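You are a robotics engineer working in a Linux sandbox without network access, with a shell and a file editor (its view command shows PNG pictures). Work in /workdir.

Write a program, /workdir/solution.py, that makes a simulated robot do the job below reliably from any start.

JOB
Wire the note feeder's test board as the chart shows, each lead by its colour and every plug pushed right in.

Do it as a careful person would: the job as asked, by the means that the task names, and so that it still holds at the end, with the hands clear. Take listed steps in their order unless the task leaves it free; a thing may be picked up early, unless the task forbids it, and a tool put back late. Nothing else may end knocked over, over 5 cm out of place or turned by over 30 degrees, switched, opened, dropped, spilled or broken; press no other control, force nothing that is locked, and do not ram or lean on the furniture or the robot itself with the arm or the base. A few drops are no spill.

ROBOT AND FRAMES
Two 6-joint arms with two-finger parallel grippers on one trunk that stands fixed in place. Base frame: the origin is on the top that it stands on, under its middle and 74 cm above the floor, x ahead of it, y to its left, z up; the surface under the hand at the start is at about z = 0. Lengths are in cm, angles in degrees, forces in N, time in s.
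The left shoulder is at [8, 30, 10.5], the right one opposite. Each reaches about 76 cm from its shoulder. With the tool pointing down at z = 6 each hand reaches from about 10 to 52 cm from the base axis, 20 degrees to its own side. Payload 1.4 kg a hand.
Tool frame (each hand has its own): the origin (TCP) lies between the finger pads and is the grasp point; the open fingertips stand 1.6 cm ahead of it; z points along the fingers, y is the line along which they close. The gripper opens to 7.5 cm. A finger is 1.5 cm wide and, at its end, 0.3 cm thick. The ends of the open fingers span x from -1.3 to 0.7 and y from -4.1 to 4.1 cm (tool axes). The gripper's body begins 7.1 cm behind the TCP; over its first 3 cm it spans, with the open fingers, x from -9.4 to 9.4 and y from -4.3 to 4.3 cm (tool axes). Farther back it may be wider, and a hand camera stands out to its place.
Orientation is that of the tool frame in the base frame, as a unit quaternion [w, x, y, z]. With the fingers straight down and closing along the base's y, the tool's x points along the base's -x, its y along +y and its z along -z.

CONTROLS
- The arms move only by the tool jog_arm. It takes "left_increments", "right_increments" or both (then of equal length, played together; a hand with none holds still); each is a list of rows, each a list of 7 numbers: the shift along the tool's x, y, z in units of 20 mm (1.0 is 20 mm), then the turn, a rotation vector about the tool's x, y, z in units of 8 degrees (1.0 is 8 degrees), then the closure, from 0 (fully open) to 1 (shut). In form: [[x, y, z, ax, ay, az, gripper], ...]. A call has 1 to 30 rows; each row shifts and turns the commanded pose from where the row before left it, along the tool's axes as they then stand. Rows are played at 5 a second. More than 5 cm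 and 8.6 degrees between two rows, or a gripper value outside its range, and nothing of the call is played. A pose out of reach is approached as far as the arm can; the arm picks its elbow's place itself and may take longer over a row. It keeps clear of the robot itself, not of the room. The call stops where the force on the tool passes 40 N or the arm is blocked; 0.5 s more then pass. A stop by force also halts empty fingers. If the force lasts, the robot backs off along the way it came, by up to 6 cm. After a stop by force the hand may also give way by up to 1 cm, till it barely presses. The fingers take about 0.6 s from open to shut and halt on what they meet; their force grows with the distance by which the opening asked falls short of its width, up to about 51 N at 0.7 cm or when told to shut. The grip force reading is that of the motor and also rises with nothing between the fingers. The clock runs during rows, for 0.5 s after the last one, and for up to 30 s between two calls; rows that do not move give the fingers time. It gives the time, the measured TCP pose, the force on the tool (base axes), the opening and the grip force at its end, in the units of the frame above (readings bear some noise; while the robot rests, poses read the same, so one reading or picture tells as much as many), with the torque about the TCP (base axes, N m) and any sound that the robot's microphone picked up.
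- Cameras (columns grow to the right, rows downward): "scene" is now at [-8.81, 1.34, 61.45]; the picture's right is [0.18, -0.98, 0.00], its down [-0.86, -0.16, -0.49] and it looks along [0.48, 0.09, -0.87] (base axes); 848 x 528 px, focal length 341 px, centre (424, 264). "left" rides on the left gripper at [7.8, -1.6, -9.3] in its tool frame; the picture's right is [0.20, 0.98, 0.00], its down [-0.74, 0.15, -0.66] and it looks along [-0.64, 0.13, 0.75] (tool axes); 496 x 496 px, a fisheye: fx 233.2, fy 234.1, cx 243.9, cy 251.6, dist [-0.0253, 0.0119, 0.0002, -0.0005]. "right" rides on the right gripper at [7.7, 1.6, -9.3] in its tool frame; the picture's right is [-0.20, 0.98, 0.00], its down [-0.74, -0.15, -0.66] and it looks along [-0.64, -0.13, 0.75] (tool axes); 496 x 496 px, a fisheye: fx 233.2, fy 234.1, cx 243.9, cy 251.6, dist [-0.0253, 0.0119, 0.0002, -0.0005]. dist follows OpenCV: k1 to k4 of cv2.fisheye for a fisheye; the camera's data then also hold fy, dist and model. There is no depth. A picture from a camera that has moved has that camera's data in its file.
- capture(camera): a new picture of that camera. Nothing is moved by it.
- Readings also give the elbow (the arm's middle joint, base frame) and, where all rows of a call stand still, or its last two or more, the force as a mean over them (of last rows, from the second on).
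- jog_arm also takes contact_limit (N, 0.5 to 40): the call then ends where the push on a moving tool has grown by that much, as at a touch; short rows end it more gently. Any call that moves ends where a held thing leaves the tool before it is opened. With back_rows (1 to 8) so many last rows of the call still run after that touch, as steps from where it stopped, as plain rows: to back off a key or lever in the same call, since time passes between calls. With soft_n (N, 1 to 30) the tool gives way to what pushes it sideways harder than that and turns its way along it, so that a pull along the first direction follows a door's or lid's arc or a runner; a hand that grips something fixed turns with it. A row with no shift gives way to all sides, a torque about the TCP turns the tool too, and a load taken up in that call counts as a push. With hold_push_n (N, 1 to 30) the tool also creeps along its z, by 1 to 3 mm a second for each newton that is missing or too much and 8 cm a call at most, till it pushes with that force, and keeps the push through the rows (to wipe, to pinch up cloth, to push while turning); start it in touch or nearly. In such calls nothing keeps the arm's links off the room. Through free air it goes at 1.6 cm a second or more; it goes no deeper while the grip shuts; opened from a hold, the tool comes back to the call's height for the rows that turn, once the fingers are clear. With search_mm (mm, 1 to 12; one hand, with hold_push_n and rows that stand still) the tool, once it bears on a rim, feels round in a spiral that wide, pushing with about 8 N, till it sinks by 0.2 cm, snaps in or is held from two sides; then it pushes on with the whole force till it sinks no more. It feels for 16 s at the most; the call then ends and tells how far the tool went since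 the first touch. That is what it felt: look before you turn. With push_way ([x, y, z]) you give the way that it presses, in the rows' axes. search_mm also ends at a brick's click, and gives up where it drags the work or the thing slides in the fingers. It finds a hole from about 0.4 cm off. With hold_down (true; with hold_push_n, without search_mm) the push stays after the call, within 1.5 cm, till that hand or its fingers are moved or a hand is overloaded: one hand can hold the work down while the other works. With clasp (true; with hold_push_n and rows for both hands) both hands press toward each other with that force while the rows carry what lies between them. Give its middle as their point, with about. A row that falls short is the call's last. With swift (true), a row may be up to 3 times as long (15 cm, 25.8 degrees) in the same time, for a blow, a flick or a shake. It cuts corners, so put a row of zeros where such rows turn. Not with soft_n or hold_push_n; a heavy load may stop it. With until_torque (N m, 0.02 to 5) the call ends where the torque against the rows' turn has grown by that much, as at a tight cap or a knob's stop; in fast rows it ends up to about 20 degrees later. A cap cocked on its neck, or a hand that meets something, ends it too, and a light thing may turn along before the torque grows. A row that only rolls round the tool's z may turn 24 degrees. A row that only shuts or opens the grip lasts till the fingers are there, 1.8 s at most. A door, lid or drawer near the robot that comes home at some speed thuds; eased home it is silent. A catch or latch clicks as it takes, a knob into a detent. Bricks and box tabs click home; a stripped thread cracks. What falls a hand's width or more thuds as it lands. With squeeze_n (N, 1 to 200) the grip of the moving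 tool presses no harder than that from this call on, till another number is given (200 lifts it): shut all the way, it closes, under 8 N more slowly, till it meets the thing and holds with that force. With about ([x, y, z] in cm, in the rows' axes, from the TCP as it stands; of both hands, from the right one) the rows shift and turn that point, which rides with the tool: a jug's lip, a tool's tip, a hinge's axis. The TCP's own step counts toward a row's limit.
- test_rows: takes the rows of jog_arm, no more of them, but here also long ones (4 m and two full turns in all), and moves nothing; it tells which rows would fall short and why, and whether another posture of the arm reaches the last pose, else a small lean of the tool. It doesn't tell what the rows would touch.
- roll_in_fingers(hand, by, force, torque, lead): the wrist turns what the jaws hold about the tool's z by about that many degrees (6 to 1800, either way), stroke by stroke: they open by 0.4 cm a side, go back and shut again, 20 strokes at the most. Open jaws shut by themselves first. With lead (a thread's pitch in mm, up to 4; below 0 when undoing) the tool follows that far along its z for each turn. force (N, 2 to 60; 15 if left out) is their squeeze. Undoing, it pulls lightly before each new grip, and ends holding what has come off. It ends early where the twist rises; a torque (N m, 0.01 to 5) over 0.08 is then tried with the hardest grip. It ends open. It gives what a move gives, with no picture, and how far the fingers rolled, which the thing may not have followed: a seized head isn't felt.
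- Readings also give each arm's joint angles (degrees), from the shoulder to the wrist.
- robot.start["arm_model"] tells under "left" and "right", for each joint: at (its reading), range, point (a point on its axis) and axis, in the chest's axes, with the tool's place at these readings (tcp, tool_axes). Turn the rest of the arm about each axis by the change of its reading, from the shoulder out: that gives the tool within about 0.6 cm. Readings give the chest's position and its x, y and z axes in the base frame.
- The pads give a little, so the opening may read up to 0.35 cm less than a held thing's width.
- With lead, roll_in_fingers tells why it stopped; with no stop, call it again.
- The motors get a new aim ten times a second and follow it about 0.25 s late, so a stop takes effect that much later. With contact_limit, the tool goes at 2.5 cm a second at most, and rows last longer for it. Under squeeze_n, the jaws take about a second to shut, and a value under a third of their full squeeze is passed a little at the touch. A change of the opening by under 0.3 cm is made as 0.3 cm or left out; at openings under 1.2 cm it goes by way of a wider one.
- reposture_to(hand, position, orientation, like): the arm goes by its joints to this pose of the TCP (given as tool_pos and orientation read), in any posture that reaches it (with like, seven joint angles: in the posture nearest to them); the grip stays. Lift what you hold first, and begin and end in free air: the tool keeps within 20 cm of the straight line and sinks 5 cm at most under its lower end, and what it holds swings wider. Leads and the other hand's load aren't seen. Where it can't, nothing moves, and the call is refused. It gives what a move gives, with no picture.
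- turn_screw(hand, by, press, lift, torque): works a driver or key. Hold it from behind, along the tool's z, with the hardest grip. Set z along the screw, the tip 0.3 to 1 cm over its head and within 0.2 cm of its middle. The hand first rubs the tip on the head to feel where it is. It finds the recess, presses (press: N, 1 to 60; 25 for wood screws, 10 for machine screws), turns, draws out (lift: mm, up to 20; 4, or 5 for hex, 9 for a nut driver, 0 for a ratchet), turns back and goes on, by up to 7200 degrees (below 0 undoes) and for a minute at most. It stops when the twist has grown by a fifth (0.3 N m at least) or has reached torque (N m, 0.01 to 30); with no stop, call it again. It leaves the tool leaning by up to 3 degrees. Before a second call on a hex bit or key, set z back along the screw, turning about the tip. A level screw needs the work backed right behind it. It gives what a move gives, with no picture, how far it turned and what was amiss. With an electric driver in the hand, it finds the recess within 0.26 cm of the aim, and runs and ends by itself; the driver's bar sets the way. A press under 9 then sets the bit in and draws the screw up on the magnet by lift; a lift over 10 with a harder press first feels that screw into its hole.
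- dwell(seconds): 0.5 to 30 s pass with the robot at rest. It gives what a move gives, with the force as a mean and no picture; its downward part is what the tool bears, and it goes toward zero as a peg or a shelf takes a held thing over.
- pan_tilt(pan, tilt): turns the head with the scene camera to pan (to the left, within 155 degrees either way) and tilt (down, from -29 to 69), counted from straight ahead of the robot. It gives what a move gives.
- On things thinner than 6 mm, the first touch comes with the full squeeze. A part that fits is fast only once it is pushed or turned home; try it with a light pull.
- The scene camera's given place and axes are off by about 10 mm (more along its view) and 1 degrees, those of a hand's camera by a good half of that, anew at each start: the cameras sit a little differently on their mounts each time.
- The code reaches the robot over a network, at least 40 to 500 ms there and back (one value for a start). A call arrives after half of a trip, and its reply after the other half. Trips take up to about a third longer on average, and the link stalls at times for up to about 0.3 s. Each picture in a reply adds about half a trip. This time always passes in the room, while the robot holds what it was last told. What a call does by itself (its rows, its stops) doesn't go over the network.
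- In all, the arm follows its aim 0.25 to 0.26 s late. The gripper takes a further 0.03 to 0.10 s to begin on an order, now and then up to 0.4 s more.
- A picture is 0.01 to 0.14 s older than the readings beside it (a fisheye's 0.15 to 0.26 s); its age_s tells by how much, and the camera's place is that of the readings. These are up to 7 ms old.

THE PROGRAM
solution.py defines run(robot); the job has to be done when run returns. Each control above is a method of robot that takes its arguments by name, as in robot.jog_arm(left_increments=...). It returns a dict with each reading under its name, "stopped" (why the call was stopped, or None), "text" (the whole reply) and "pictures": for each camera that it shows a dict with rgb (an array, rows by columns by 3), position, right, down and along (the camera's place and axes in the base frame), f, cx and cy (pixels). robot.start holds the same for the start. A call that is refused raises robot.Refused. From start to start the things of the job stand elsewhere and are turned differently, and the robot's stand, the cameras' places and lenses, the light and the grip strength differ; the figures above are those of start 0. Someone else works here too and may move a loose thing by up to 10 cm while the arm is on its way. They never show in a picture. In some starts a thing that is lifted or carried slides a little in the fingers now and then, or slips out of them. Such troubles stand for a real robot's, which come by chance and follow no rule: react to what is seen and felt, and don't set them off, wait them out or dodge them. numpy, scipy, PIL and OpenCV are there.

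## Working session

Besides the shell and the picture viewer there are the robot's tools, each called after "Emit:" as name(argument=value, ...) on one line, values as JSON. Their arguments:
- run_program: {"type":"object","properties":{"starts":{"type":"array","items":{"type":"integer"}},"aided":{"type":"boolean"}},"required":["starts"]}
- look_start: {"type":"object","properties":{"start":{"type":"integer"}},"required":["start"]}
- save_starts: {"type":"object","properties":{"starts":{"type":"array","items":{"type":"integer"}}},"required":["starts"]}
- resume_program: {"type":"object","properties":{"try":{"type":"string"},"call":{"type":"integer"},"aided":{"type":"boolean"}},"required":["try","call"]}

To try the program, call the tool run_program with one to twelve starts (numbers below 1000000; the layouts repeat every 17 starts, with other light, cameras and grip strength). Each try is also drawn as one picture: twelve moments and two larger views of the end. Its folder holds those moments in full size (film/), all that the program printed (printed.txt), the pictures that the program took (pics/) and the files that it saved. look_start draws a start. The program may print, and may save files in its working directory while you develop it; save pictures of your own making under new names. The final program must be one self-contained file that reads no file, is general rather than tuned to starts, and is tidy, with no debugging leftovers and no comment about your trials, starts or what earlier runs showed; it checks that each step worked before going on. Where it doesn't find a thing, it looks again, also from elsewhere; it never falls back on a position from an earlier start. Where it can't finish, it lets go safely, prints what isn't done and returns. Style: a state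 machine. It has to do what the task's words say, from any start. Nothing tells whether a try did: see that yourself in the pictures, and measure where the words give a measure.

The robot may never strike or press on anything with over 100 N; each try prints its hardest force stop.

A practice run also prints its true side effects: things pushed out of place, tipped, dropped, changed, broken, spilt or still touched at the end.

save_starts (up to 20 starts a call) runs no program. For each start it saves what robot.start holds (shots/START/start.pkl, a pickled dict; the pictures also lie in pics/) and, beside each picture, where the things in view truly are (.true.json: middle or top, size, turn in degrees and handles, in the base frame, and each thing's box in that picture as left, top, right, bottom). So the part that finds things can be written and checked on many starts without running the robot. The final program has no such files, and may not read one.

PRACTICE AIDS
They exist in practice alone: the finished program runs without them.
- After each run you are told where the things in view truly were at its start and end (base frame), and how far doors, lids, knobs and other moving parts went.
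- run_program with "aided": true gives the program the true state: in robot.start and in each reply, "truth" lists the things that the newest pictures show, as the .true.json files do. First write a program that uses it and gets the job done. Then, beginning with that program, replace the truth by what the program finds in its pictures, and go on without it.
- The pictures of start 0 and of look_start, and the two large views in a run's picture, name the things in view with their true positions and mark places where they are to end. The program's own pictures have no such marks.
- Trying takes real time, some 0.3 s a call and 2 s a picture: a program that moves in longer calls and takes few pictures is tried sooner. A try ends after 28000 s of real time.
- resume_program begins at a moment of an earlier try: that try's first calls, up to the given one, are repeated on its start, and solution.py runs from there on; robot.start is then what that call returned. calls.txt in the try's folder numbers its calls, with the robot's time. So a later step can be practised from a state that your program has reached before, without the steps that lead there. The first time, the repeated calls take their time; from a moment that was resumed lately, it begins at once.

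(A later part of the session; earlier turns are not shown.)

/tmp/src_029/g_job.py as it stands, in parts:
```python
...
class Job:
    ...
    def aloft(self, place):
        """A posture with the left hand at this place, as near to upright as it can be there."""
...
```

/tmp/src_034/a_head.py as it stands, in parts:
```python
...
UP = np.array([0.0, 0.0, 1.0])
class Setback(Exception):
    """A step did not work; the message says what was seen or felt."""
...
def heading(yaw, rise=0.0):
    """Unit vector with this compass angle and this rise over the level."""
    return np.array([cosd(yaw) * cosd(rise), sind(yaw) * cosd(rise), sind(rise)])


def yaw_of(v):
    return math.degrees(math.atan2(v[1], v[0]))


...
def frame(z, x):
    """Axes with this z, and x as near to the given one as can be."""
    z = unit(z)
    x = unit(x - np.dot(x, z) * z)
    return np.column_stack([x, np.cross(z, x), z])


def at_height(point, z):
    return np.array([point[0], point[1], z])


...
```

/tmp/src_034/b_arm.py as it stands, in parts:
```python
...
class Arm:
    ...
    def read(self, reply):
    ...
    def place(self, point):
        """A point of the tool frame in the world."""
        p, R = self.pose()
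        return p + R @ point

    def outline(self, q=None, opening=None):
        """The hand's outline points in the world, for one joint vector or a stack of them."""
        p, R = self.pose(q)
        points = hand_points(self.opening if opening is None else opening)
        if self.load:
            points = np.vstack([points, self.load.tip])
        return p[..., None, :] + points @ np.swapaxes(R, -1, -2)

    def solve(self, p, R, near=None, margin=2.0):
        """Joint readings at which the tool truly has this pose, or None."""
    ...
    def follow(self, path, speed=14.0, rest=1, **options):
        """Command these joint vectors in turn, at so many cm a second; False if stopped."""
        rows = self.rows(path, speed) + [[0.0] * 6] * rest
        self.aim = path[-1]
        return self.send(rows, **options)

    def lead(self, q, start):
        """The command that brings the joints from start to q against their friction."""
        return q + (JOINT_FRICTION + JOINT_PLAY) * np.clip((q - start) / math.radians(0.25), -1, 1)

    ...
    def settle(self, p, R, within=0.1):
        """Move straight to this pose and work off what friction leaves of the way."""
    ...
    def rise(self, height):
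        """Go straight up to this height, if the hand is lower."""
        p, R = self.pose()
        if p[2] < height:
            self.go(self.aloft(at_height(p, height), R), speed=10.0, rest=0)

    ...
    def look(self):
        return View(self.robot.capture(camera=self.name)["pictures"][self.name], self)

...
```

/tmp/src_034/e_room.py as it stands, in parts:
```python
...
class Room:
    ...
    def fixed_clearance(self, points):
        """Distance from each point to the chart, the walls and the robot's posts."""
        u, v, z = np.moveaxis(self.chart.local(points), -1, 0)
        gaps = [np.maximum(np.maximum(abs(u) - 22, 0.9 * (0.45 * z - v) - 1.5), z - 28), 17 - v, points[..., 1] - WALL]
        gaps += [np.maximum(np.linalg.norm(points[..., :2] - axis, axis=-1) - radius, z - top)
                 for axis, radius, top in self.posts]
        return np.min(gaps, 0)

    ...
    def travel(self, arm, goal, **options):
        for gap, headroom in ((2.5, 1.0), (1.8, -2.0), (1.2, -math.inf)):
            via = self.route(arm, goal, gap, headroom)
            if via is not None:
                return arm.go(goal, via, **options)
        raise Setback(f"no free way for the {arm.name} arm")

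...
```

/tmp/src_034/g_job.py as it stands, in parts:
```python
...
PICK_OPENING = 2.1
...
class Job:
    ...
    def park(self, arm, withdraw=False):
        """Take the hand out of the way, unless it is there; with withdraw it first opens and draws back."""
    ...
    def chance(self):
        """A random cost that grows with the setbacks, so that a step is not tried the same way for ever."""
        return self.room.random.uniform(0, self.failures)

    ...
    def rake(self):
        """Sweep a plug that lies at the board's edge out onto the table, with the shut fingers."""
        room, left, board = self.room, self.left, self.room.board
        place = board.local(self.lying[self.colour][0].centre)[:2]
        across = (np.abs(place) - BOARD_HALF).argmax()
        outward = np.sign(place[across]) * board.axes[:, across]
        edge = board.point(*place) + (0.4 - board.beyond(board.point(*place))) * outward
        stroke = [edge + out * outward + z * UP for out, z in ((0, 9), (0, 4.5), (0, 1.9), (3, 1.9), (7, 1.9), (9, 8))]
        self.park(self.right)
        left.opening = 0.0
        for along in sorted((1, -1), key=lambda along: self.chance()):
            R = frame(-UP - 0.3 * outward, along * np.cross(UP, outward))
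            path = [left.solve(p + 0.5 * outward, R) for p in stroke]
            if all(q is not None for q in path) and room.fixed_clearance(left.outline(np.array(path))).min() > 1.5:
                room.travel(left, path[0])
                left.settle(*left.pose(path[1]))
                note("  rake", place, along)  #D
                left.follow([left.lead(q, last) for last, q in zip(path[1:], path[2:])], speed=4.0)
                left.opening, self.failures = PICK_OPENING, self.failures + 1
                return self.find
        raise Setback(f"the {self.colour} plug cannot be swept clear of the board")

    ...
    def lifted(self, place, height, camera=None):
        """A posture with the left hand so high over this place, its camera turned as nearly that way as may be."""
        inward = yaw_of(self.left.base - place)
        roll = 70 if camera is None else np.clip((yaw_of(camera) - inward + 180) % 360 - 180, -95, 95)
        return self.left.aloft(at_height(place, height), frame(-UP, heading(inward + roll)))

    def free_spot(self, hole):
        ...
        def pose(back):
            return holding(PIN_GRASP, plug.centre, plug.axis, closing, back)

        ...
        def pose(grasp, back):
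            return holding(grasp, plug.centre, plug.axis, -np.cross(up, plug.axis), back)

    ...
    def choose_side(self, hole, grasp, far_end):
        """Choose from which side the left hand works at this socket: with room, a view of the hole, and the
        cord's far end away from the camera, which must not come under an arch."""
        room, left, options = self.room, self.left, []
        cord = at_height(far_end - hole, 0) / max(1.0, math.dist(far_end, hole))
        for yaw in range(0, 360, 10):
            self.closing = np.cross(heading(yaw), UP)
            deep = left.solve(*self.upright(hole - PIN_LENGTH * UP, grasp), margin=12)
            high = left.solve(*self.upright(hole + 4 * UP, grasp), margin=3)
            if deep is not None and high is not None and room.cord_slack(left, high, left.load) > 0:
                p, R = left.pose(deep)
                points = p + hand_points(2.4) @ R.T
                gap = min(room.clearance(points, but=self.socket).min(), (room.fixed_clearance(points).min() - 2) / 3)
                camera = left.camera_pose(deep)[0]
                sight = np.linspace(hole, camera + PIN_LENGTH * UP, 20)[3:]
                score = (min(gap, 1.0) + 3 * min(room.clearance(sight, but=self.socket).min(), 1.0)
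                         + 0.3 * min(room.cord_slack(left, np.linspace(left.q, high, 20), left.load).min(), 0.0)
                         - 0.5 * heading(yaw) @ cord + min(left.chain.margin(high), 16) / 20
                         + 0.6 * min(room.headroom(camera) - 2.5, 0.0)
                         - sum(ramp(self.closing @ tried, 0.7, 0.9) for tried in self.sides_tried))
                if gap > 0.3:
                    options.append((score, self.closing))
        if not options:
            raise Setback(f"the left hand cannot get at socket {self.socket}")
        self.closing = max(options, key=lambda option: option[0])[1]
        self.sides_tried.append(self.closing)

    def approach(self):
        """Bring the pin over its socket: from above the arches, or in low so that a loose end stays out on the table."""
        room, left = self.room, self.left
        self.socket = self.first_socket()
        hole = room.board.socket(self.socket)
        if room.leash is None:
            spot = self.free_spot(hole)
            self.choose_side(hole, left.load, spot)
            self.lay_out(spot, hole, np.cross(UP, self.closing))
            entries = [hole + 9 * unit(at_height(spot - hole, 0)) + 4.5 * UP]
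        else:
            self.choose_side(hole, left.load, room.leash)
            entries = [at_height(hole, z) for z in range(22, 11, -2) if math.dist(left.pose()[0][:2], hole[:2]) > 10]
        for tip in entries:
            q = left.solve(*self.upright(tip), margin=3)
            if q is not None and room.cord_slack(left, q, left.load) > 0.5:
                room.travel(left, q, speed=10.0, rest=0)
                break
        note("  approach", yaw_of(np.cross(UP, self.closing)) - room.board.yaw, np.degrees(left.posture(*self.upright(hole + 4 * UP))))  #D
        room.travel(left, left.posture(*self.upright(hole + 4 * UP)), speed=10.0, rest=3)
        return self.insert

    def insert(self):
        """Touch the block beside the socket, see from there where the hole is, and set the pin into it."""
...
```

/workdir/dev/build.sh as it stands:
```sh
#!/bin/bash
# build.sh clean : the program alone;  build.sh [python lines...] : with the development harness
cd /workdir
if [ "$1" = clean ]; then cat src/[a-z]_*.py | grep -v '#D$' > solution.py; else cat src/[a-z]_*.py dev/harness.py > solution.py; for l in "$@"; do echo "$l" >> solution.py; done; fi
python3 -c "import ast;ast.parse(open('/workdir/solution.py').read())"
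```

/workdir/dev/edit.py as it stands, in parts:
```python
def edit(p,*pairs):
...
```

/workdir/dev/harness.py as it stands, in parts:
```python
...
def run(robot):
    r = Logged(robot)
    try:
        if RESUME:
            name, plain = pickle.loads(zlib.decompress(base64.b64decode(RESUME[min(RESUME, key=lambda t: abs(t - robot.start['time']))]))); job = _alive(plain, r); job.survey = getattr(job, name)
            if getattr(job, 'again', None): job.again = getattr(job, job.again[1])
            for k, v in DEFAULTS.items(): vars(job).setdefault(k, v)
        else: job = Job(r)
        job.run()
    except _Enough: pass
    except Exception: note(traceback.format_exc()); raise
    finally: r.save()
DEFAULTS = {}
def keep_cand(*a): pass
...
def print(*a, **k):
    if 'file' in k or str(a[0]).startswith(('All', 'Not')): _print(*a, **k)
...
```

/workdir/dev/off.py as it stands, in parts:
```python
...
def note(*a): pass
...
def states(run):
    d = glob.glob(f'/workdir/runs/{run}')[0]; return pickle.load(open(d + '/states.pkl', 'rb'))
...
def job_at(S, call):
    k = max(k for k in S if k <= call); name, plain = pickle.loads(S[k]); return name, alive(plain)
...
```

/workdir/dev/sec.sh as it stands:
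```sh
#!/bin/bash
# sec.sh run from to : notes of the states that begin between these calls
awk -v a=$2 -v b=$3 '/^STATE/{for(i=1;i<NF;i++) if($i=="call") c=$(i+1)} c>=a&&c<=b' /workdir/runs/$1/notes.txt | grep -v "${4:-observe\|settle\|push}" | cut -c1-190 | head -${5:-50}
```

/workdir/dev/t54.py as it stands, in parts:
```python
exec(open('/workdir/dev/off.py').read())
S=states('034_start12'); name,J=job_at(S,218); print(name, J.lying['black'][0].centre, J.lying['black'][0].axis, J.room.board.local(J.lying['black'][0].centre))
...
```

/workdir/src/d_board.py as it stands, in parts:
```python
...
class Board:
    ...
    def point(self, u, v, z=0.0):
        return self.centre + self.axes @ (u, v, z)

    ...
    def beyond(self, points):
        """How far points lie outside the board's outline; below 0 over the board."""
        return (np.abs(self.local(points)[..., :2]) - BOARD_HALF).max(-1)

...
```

View /tmp/m.png

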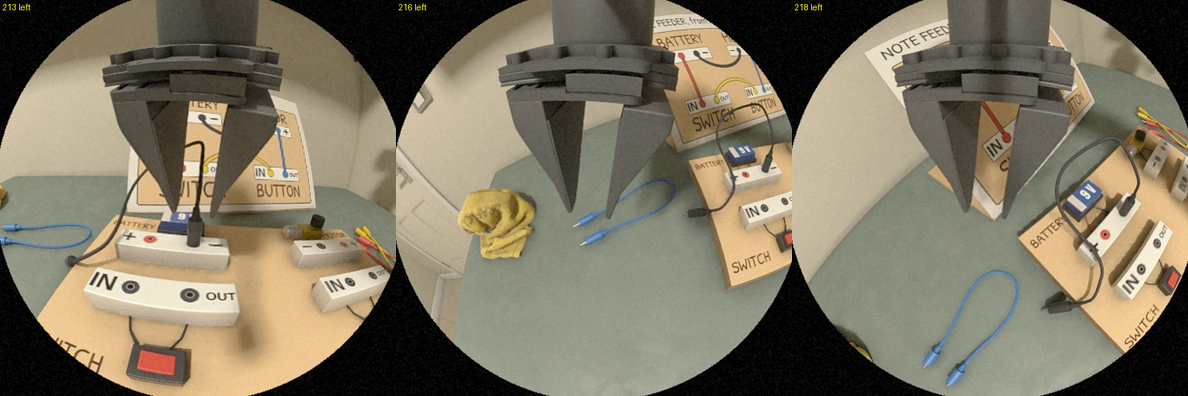

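```bash
cd /workdir; python3 dev/t47.py 034; cat dev/res.py; bash dev/sec.sh 034_start12 68 215 "observe\|settle" 70 | cut -c1-220
```

```text
034_start10 black BATTERY - side -18 spot ['-29.22', '8.95'] lies [-25.8   7.    1. ]
034_start10 yellow SWITCH OUT side -38 spot ['-26.92', '-14.5'] lies [-27.   -9.4   1. ]
034_start10 red BATTERY + side -108 spot ['-33.22', '8.95'] lies [-28.5  11.5   0.6]
034_start10 blue MOTOR + side -88 spot ['34.', '3.'] lies [23.5  9.7  1. ]
034_start12 black BATTERY - side -100 spot ['-26.92', '-8.5'] lies [-19.7   0.8   1.5]
034_start12 yellow SWITCH OUT side 0 spot ['-29.22', '-8.95'] lies [-27.9  -9.    0.6]
034_start12 red BATTERY + side 20 spot ['-30.92', '-8.5'] lies [-31.5  -7.8   0.8]
034_start12 blue MOTOR + side -90 spot ['33.65', '-0.99'] lies [22.9  6.7  1.1]
034_start14 black BATTERY - side -10 spot ['-28.61', '-4.87'] lies [-25.8  -2.    0.9]
034_start14 yellow SWITCH OUT side -40 spot ['-29.91', '-5.'] lies [-28.6  -5.4   0.8]
034_start14 red BATTERY + side -110 spot ['-31.85', '-6.72'] lies [-31.8  -0.2   0.6]
034_start14 blue MOTOR + side -90 spot ['32.61', '-4.87'] lies [25.1  5.5  0.9]
034_start15 black BATTERY - side -9 spot ['-29.22', '-2.95'] lies [-29.2  -1.1   0.8]
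034_start15 yellow SWITCH OUT side -29 spot ['-30.', '-3.'] lies [-28.5  -1.8   0.8]
034_start15 red BATTERY + side -109 spot ['-33.22', '-2.95'] lies [-31.9   4.2   0.6]
034_start15 blue MOTOR + side -89 spot ['31.85', '-6.72'] lies [22.6  3.2  1.1]
034_start16 black BATTERY - side 2 spot ['-29.22', '-2.95'] lies [-25.7  -1.5   1. ]
034_start16 yellow SWITCH OUT side -28 spot ['-30.', '-3.'] lies [-27.7  -2.5   0.9]
034_start16 red BATTERY + side -108 spot ['-31.85', '-6.72'] lies [-32.1   1.3   0.6]
034_start16 blue MOTOR + side -88 spot ['34.', '3.'] lies [23.1  9.8  0.6]
"""res.py run:call ... -> prints a RESUME line (keyed by the robot's time at that call)"""
import sys,pickle,zlib,base64,glob
R={}
for a in sys.argv[1:]:
    run,call=a.split(':'); d=glob.glob(f'/workdir/runs/{run}')[0]; S=pickle.load(open(d+'/states.pkl','rb')); log=pickle.load(open(d+'/log.pkl','rb'))
    t=next(r['time'] for n,k,r in log[int(call)::-1] if 'time' in r); R[t]=base64.b64encode(zlib.compress(S[int(call)])).decode()
print('RESUME='+repr(R))
STATE pick black None call 68 t 145.4
  pick left [ 43.02 -17.54   0.64] [ 0.94  0.33 -0.04] 1 -22 10.43 cost 2.08 False
    belief left [ 42.99 -17.53   0.6 ] [0.95 0.32 0.01] truth [-0.02 -0.24  0.  ]
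    belief left [ 43.05 -17.51   0.56] [0.96 0.29 0.02] truth [-0.03 -0.19 -0.03]
    down [-0.05 -0.12  0.37] [-4.2  5.2  0.3]
    load [ 0.71 -0.02  1.68] 8.41 -0.01 width 1.07 quality 0.24 0.3
STATE present black None call 84 t 171.2
  station [32.03 -1.41 20.13] -110.24 [-0.65  0.24  0.72] [ 0.56 -0.17  0.06 -0.29 -0.48]
STATE clamp black None call 86 t 179.6
    load [0.8  0.01 1.69] 7.31 0.01 width 1.07 quality 0.36 0.36
    left belief [31.97 -1.53 19.98] [-0.37 -0.93 -0.  ] truth [-0.16  0.08 -0.02]
    right belief [32.06 -1.64 20.02] [-0.35 -0.94 -0.02]
    right belief [32.06 -1.62 20.01] [-0.34 -0.94 -0.02]
    clamped 0.19 [-1.3 -2.3 -0.1] [ 1.8 -2.9  1.3]
STATE regrasp black None call 98 t 194.5
    belief left [31.95 -1.47 19.95] [-0.35 -0.94 -0.03] truth [-0.1  -0.03  0.05]
    belief left [32.1  -1.48 19.9 ] [-0.35 -0.94 -0.03] truth [-0.09  0.02 -0.  ]
    belief left [32.02 -1.5  19.9 ] [-0.35 -0.94 -0.03] truth [-0.06 -0.05 -0.01]
    load [0.26 0.   1.07] 63.49 -0.0 width 1.11 quality 0.24 0.24
STATE approach black None call 114 t 214.9
  swing [ 41.64 -13.76   0.61] [25.26 53.9   0.  ] [-26.92  -8.5    0.  ]
SETBACK approach the left arm cannot rise to [ 41.6 -13.8  53. ]
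STATE recover black BATTERY - call 115 t 218.4
STATE approach black BATTERY - call 117 t 220.3
  swing [ 41.64 -13.76   0.61] [25.26 53.9   0.  ] [-26.92  -8.5    0.  ]
SETBACK approach the left arm cannot rise to [ 41.6 -13.8  53. ]
STATE recover black BATTERY - call 118 t 221.5
STATE fetch black BATTERY - call 120 t 223.3
STATE find black BATTERY - call 124 t 234.3
    board 0.07 0.0 [ 1.64 -0.62  0.  ]
  look_over left [13.31 -3.7   0.  ] 126 {'red': [([32.1, 2.8, 0.6], 1.9), ([33.4, -0.9, 0.7], 1.89), ([24.1, -4.9, 0.6], 1.24)], 'yellow': [([36.0, -4.7, 0.6], 1.52), ([35.9, -8.7, 0.7], 1.
    board 0.06 0.0 [13.02  0.5   0.  ]
  look_over left [14.11  0.1   0.  ] 128 {'red': [([33.5, -1.0, 0.6], 1.68), ([32.3, 2.8, 0.6], 1.57)]}
    board 0.23 0.18 [2.12 0.07 0.  ]
  look_over left [26.55 -4.16  0.  ] 130 {'red': [([33.4, -1.0, 0.6], 2.01), ([32.1, 2.7, 0.6], 1.96)], 'yellow': [([35.9, -8.8, 0.7], 1.81), ([35.9, -4.8, 0.7], 1.74)], 'black': [([33.2, -1
    board 0.04 0.0 [  8.18 -11.64   0.  ]
  look_over left [ 33.22 -15.66   0.61] 132 {'red': [([33.4, -1.1, 0.6], 1.83)], 'yellow': [([35.9, -8.8, 0.6], 1.56), ([36.0, -4.8, 0.6], 1.48)], 'black': [([33.2, -15.6, 0.6], 1.7)]}
STATE pick black BATTERY - call 132 t 254.2
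  pick left [ 33.19 -15.57   0.58] [ 0.99 -0.16  0.02] -1 -22 -178.69 cost 1.82 False
    belief left [ 33.19 -15.64   0.69] [ 0.99 -0.16  0.03] truth [ 0.08 -0.12  0.1 ]
    belief left [ 33.22 -15.73   0.58] [ 0.98 -0.21  0.01] truth [-0.03 -0.11 -0.02]
    down [0.08 0.04 0.52] [-1.   3.4  3.9]
    load [-0.75 -0.01  1.6 ] 169.54 -0.01 width 1.07 quality 0.15 0.15
STATE present black BATTERY - call 145 t 275.4
  station [30.98  1.6  18.89] -102.24 [-0.71  0.15  0.69] [ 0.35  0.43 -0.56  0.34 -0.19]
STATE clamp black BATTERY - call 146 t 280.3
    load [-0.67  0.01  1.59] 172.59 -0.01 width 1.07 quality 0.16 0.17
    left belief [30.94  1.43 19.06] [-0.25 -0.97  0.03] truth [-0.08 -0.03 -0.03]
    right belief [30.85  1.56 18.96] [-0.25 -0.97  0.01]
    right belief [30.92  1.54 18.89] [-0.25 -0.97  0.  ]
    clamped 0.19 [-1.7 -1.9 -0.8] [ 1.1 -2.1  0.9]
STATE regrasp black BATTERY - call 158 t 295.1
    belief left [30.88  1.52 19.02] [-0.23 -0.97  0.02] truth [-0.16 -0.11 -0.07]
    belief left [30.93  1.51 19.04] [-0.23 -0.97  0.03] truth [-0.16 -0.05 -0.05]
    belief left [30.95  1.5  19.06] [-0.23 -0.97  0.02] truth [-0.06 -0.01 -0.04]
    load [0.19 0.   1.18] 57.07 0.0 width 1.09 quality 0.28 0.28
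STATE approach black BATTERY - call 176 t 322.4
  swing [ 25.29 -14.29   0.39] [25.26 53.9   0.  ] [-26.92  -8.5    0.  ]
  approach 260.15 [-11.21 -18.91 122.78  44.79  74.75 -27.34]
STATE insert black BATTERY - call 183 t 350.1
    load [0.17 0.   1.17] 59.88 0.0 width 1.09 quality 0.27 0.27
    board 0.45 0.45 [ 0.05 -0.3   0.  ]
    hole [-0.02 -0.01 -0.  ]
    peck [ 0.25 -0.86  0.  ] depth 0.05 [-0.7  0.7  9.4] truth (array([-0.01, -0.07,  4.1 ]), 5)
    miss [ 0.48 -0.86  0.  ] True tilt [ 1.52 -0.25] truth (array([0.78, 0.58, 0.  ]), 2)
    peck [-0.23  0.01  0.  ] depth 0.7 [-2.3  1.9  2.2] truth (array([0.78, 0.58, 0.  ]), 2)
STATE seat black BATTERY - call 188 t 361.7
    push 6 True [-0.1   0.08 -0.99] [0.8 0.6 9.2]
    push 10 True [-0.14  0.08 -1.44] [ 0.1  0.9 13.3]
    push 14 True [-0.22  0.09 -1.53] [-0.3 -0.3 18.3]
```

```bash
cd /workdir; python3 - <<'EOF'
import sys; sys.path.insert(0,'/workdir/dev'); from edit import edit
edit('g_job.py',
 ('''        self.closing = max(options, key=lambda option: option[0])[1]
        self.sides_tried.append(self.closing)
''','''        self.closing = max(options, key=lambda option: option[0])[1]
'''),
 ('''        for tip in entries:
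''','''        self.sides_tried.append(self.closing)
        for tip in entries:
'''),
 ('''        inward = yaw_of(self.left.base - place)
        roll = 70 if camera is None else np.clip((yaw_of(camera) - inward + 180) % 360 - 180, -95, 95)
        return self.left.aloft(at_height(place, height), frame(-UP, heading(inward + roll)))
''','''        base = self.left.base
        inward, radius = yaw_of(base - place), min(math.dist(base[:2], place[:2]), 68 - height / 3)
        roll = 70 if camera is None else np.clip((yaw_of(camera) - inward + 180) % 360 - 180, -95, 95)
        return self.left.aloft(at_height(base - radius * heading(inward), height), frame(-UP, heading(inward + roll)))
'''),
 (('        stroke = [edge + out','        raise Setback(f"the {self.colour} plug cannot be swept'),'''        stroke = [edge + out * outward + z * UP for out, z in ((0, 7.5), (0, 4.5), (0, 1.9), (2.5, 1.9), (5.5, 1.9))]
        self.park(self.right)
        left.opening = 0.0
        for lean, along in sorted(itertools.product((0.3, 0.1, -0.1), (1, -1)), key=lambda _: self.chance()):
            R = frame(-UP - lean * outward, along * np.cross(UP, outward))
            path = [left.solve(p, R) for p in stroke]
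            if all(q is not None for q in path) and room.fixed_clearance(left.outline(np.array(path))).min() > 1.5:
                room.travel(left, path[0])
                left.settle(*left.pose(path[1]))
                note("  rake", place, lean, along)  #D
                left.follow([left.lead(q, last) for last, q in zip(path[1:], path[2:])], speed=4.0)
                left.look()  #D
                left.rise(10)
                left.opening, self.failures = PICK_OPENING, self.failures + 1
                return self.find
'''),
 ('(0.4 - board.beyond(board.point(*place))) * outward','(0.9 - board.beyond(board.point(*place))) * outward'),
)
EOF
cat > dev/t55.py <<'EOF'
exec(open('/workdir/dev/off.py').read())
S=states('034_start12'); print([ (k,pickle.loads(S[k])[0]) for k in S if 200<k<230])
name,J=job_at(S,218); L=J.left
for h in (20,25,28,40,53):
    out=[]
    for r in range(15,75,5):
        ok=0
        for yaw in (-60,-30,0,45):
            for cam in (None,heading(0),heading(90),heading(180),heading(270)):
                try: J.lifted(L.base+r*heading(yaw),h,cam); ok+=1
                except Setback: pass
        out.append(ok)
    print(h,out)
for run,c in (('031_start2',304),('031_start7',355)):
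    S=states(run); print([ (k,pickle.loads(S[k])[0]) for k in S if c-15<k<c+15])
EOF
python3 dev/t55.py
```

```text
[(211, 'check'), (214, 'find'), (218, 'recover'), (223, 'find'), (225, 'recover'), (229, 'find')]
20 [20, 20, 20, 20, 20, 20, 20, 20, 20, 20, 20, 20]
25 [20, 20, 20, 20, 20, 20, 20, 20, 20, 20, 20, 20]
28 [20, 20, 20, 20, 20, 20, 20, 20, 20, 20, 20, 20]
40 [20, 20, 20, 20, 20, 20, 20, 20, 20, 20, 20, 20]
53 [20, 20, 20, 20, 20, 20, 20, 20, 20, 20, 20, 20]
[(297, 'check'), (300, 'find'), (304, 'recover'), (309, 'find'), (311, 'pick')]
[(346, 'check'), (349, 'find'), (355, 'pick'), (369, 'recover')]
```

```bash
cd /workdir; python3 - <<'EOF'
s=open('dev/harness.py').read()
s=s.replace("            for k, v in DEFAULTS.items(): vars(job).setdefault(k, v)\n","            for k, v in DEFAULTS.items(): vars(job).setdefault(k, v)\n            for a in (job.left, job.right): vars(a).setdefault('aim_known', True)\n            job.room.arms = (job.left, job.right)\n            if MORE: globals()['LIMIT'] = len(job.home) + MORE\n")
s=s.replace("DEFAULTS = {}","DEFAULTS = {}; MORE = 0")
open('dev/harness.py','w').write(s)
EOF
grep -n "room.arms\|\.arms" dev/harness.py src/*.py | head; bash dev/build.sh "MORE=1" "$(python3 dev/res.py 034_start12:214 031_start2:300 031_start7:349)"
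```

```text
dev/harness.py:74:            job.room.arms = (job.left, job.right)
src/e_room.py:18:        self.board, self.chart, self.arms = board, chart, arms
src/e_room.py:117:        other_hand = cKDTree(next(other for other in self.arms if other is not arm).outline())
```

Emit:
resume_program(try="034_start12", call=214, aided=true)

```text
start 12: the program ran to its end; ended at 581 s after 103 calls; force stops 0; side effects: none; picture: runs/035_start12/film.png
truly, at the start (base frame, cm): red lead middle [25.2, -1.8, 0.3]; red plug middle [33.6, 3.1, 0.6], turned 101.0 degrees; red plug middle [34.9, -0.6, 0.6], turned -67.0 degrees; yellow lead middle [27.9, -6.7, 0.3]; yellow plug middle [37.5, -4.5, 0.6], turned 87.0 degrees; yellow plug middle [37.5, -8.5, 0.6], turned -82.0 degrees; blue lead middle [40.5, 52.2, 0.3]; blue plug middle [36.3, 61.0, 0.6], turned -178.0 degrees; blue plug middle [40.2, 61.9, 0.6], turned 25.0 degrees; black lead middle [34.9, -18.4, 0.3]; black plug middle [43.3, -13.4, 0.6], turned 98.0 degrees; black plug middle [44.6, -17.2, 0.6], turned -59.0 degrees; test board middle [30.0, 26.2, 3.0], turned -100.0 degrees; wiring chart middle [59.5, 21.3, 13.3], turned -87.0 degrees
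truly, at the end (base frame, cm): red lead middle [25.2, -1.6, 0.3]; red plug middle [33.6, 3.1, 0.6], turned 19.0 degrees; red plug middle [34.9, -0.6, 0.6], turned -69.0 degrees; yellow lead middle [28.9, -1.8, 0.6]; yellow plug middle [37.5, -2.7, 0.7], turned -101.0 degrees; yellow plug middle [37.8, -6.1, 0.6], turned -121.0 degrees; blue lead middle [40.5, 52.2, 0.3]; blue plug middle [36.3, 61.0, 0.6], turned -179.0 degrees; blue plug middle [40.2, 61.9, 0.6], turned 26.0 degrees; black lead middle [30.5, 27.1, 6.7]; black plug middle [34.2, 32.6, 5.8], turned -50.0 degrees; black plug middle [31.8, 18.8, 5.8], turned 107.0 degrees; test board middle [30.0, 26.2, 3.0], turned -100.0 degrees; wiring chart middle [59.5, 21.3, 13.3], turned -87.0 degrees
```

```bash
cd /workdir; grep -v "observe\|settle\|push" runs/035_start12/notes.txt | cut -c1-220 | head -60; python3 dev/pv.py 035_start12 0-30 -m left -c 4 -s 0.7
```

```text
STATE find black BATTERY - call 0 t 406.8
    board 0.34 0.34 [-0.83 -0.45  0.  ]
  look_over left [26.09 51.61  0.  ] 2 {'black': [([33.6, 44.8, 0.6], 1.54)], 'blue': [([35.3, 60.5, 0.6], 1.92), ([39.1, 61.3, 0.7], 1.87)]}
    board 0.54 0.54 [-0.35  0.24  0.  ]
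  look_over left [33.59 44.77  0.59] 4 {'black': [([33.1, 45.1, 2.0], 1.78), ([33.0, 45.0, 0.6], 1.67), ([35.3, 37.4, 3.3], 1.31)], 'blue': [([35.4, 60.5, 0.6], 1.68), ([39.3, 61.4, 0.6], 1.68)]}
STATE pick black BATTERY - call 4 t 415.6
STATE rake black BATTERY - call 4 t 415.6
  rake [-19.67   0.79] 0.3 1
STATE find black BATTERY - call 12 t 432.1
    board 0.56 0.58 [-0.35  0.24  0.  ]
  look_over left [33.13 45.12  0.  ] 14 {'black': [([34.3, 50.6, 0.6], 1.35)], 'blue': [([39.3, 61.3, 0.7], 1.68), ([35.4, 60.4, 0.7], 1.64)]}
    board 0.62 0.62 [-0.59 -0.11  0.  ]
  look_over left [34.29 50.59  0.6 ] 16 {'black': [([34.2, 50.5, 0.6], 1.54)], 'blue': [([35.3, 60.5, 0.6], 1.75), ([39.1, 61.4, 0.7], 1.75)]}
STATE pick black BATTERY - call 16 t 440.6
  pick left [34.18 50.55  0.6 ] [0.5  0.86 0.  ] -1 0 172.01 cost 0.3 False
    belief left [34.31 50.53  0.77] [ 0.49  0.87 -0.04] truth [0.02 0.04 0.16]
    belief left [34.31 50.56  0.59] [ 0.49  0.87 -0.01] truth [-0.01  0.03 -0.01]
    down [0.11 0.02 0.02] [ 0.9 -1.2  5. ]
    load [-0.8   0.    1.11] 171.88 -0.0 width 1.09 quality 0.15 0.16
STATE present black BATTERY - call 26 t 456.9
  station [34.23 16.77 24.52] -82.74 [-0.74 -0.09  0.66] [ 0.56 -0.32  0.26 -0.07  0.05]
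STATE clamp black BATTERY - call 28 t 464.2
    load [-0.82  0.    1.09] 173.26 0.0 width 1.11 quality 0.16 0.17
    left belief [34.06 16.68 24.58] [ 0.11 -0.99  0.02] truth [-0.16  0.09 -0.02]
    right belief [34.13 16.62 24.58] [ 0.15 -0.99 -0.01]
    right belief [34.09 16.61 24.6 ] [ 0.14 -0.99 -0.01]
    clamped 0.19 [-1.5 -2.8  1. ] [ 1.5 -0.9  0.8]
STATE regrasp black BATTERY - call 40 t 479.6
    belief left [33.99 16.66 24.52] [ 0.14 -0.99 -0.  ] truth [-0.13  0.03 -0.08]
    belief left [34.04 16.67 24.52] [ 0.14 -0.99 -0.01] truth [-0.05  0.09 -0.08]
    belief left [33.99 16.58 24.54] [ 0.14 -0.99 -0.  ] truth [ 0.04  0.06 -0.06]
    load [0.38 0.01 1.09] 68.13 -0.0 width 1.09 quality 0.26 0.26
STATE approach black BATTERY - call 58 t 507.8
  approach -29.85 [ 29.1   -2.08 105.2   70.28 112.41  77.88]
STATE insert black MOTOR - call 59 t 512.3
    load [ 0.35 -0.01  1.14] 65.24 0.01 width 1.09 quality 0.18 0.2
    board 0.61 0.6 [0. 0. 0.]
    hole [ 0.05 -0.   -0.  ]
    peck [0.27 0.76 0.  ] depth 0.03 [ 0.9 -0.1  9.3] truth (array([-0.12,  0.04,  3.8 ]), 6)
    miss [0.42 0.54 0.  ] True tilt [-0.03 -0.21] truth (array([-0.78,  0.33,  0.  ]), 3)
    peck [-0.15  0.23  0.  ] depth 0.0 [ 0.5 -0.6  9. ] truth (array([-0.78,  0.33,  0.  ]), 3)
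    miss [0.21 0.28 0.  ] True tilt [0.62 0.24] truth (array([-0.36,  0.2 ,  0.  ]), 3)
    peck [-0.26  0.07  0.  ] depth 0.31 [-0.1  0.2  4.1] truth (array([-0.36,  0.2 ,  0.  ]), 3)
STATE seat black MOTOR - call 66 t 527.5
    eased [-0.04 -0.05 -1.01] [-0.9  0.   4.1] advance 0.7
    truth (array([-0.12,  0.04, -1.  ]), 2)
    eased [-0.09 -0.02 -1.51] [-0.7  0.2  5. ] advance 0.5
    truth (array([-0.02,  0.06, -1.4 ]), 1)
    eased [-0.01  0.02 -1.57] [0.2 0.2 4.6] advance 0.06
STATE check black MOTOR - call 100 t 577.7
    check 102 MOTOR - (array([ 0.  , -0.01, -0.04]), np.float64(0.45891310972703114)) truth (array([-0.02,  0.06, -1.4 ]), 0)
STATE find black MOTOR - call 103 t 581.1
[2, 4, 11, 14, 16, 18, 20, 26, 30]
```

View /tmp/m.png

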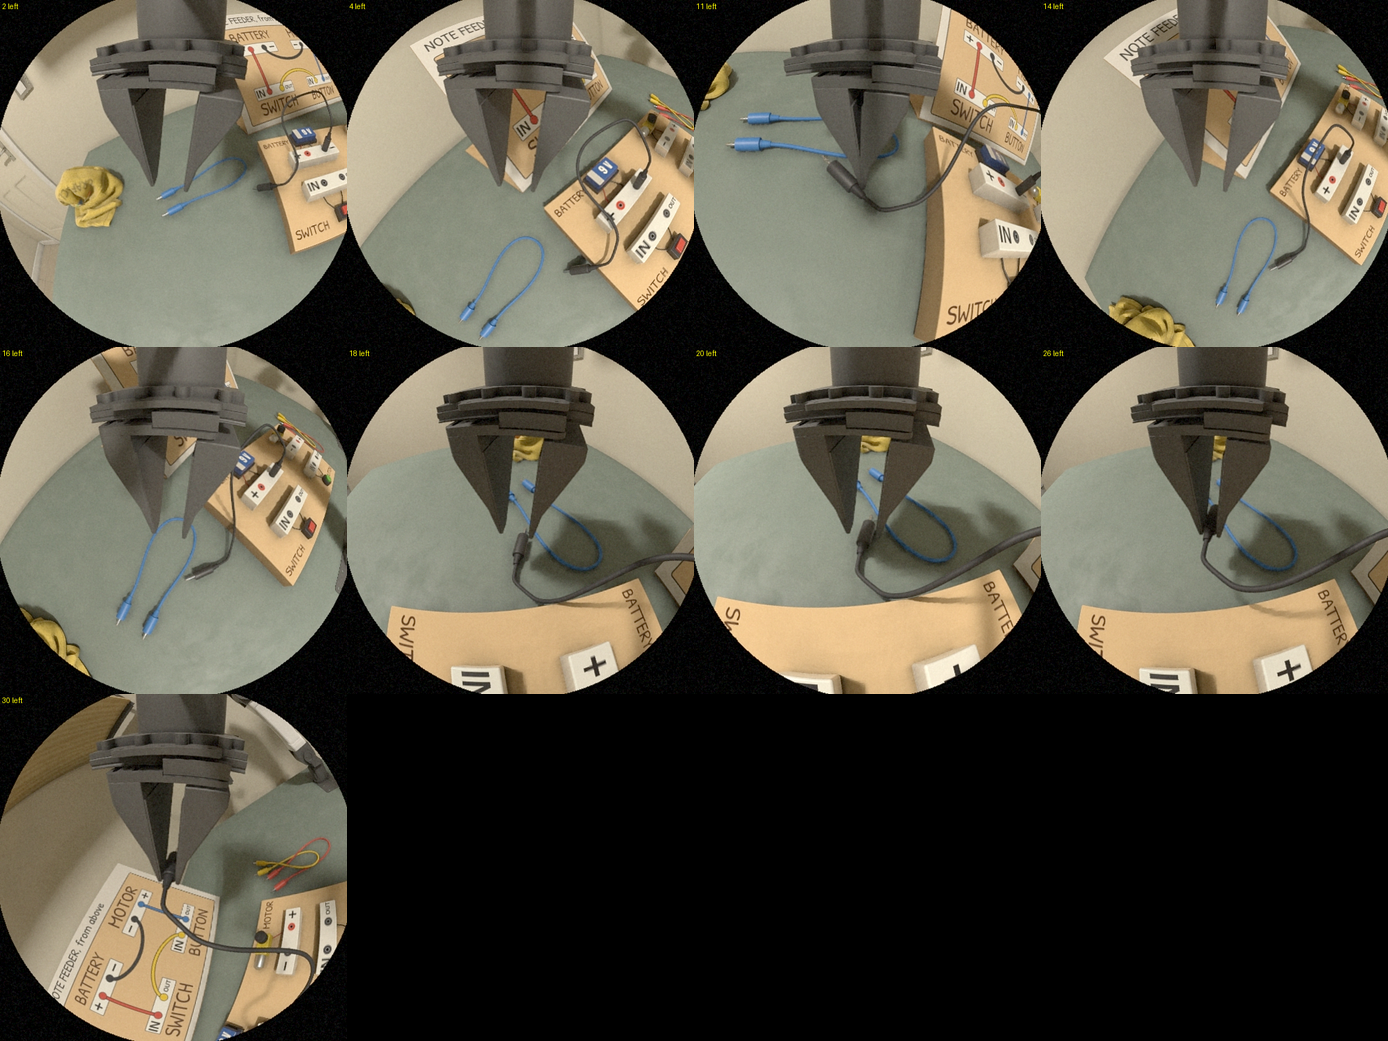

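```bash
cd /workdir; bash dev/build.sh; rm -rf /tmp/src_036; cp -r src /tmp/src_036; df -h /workdir | tail -1
```

```text
/dev/vda        252G  4.5G   77G   6% /
```

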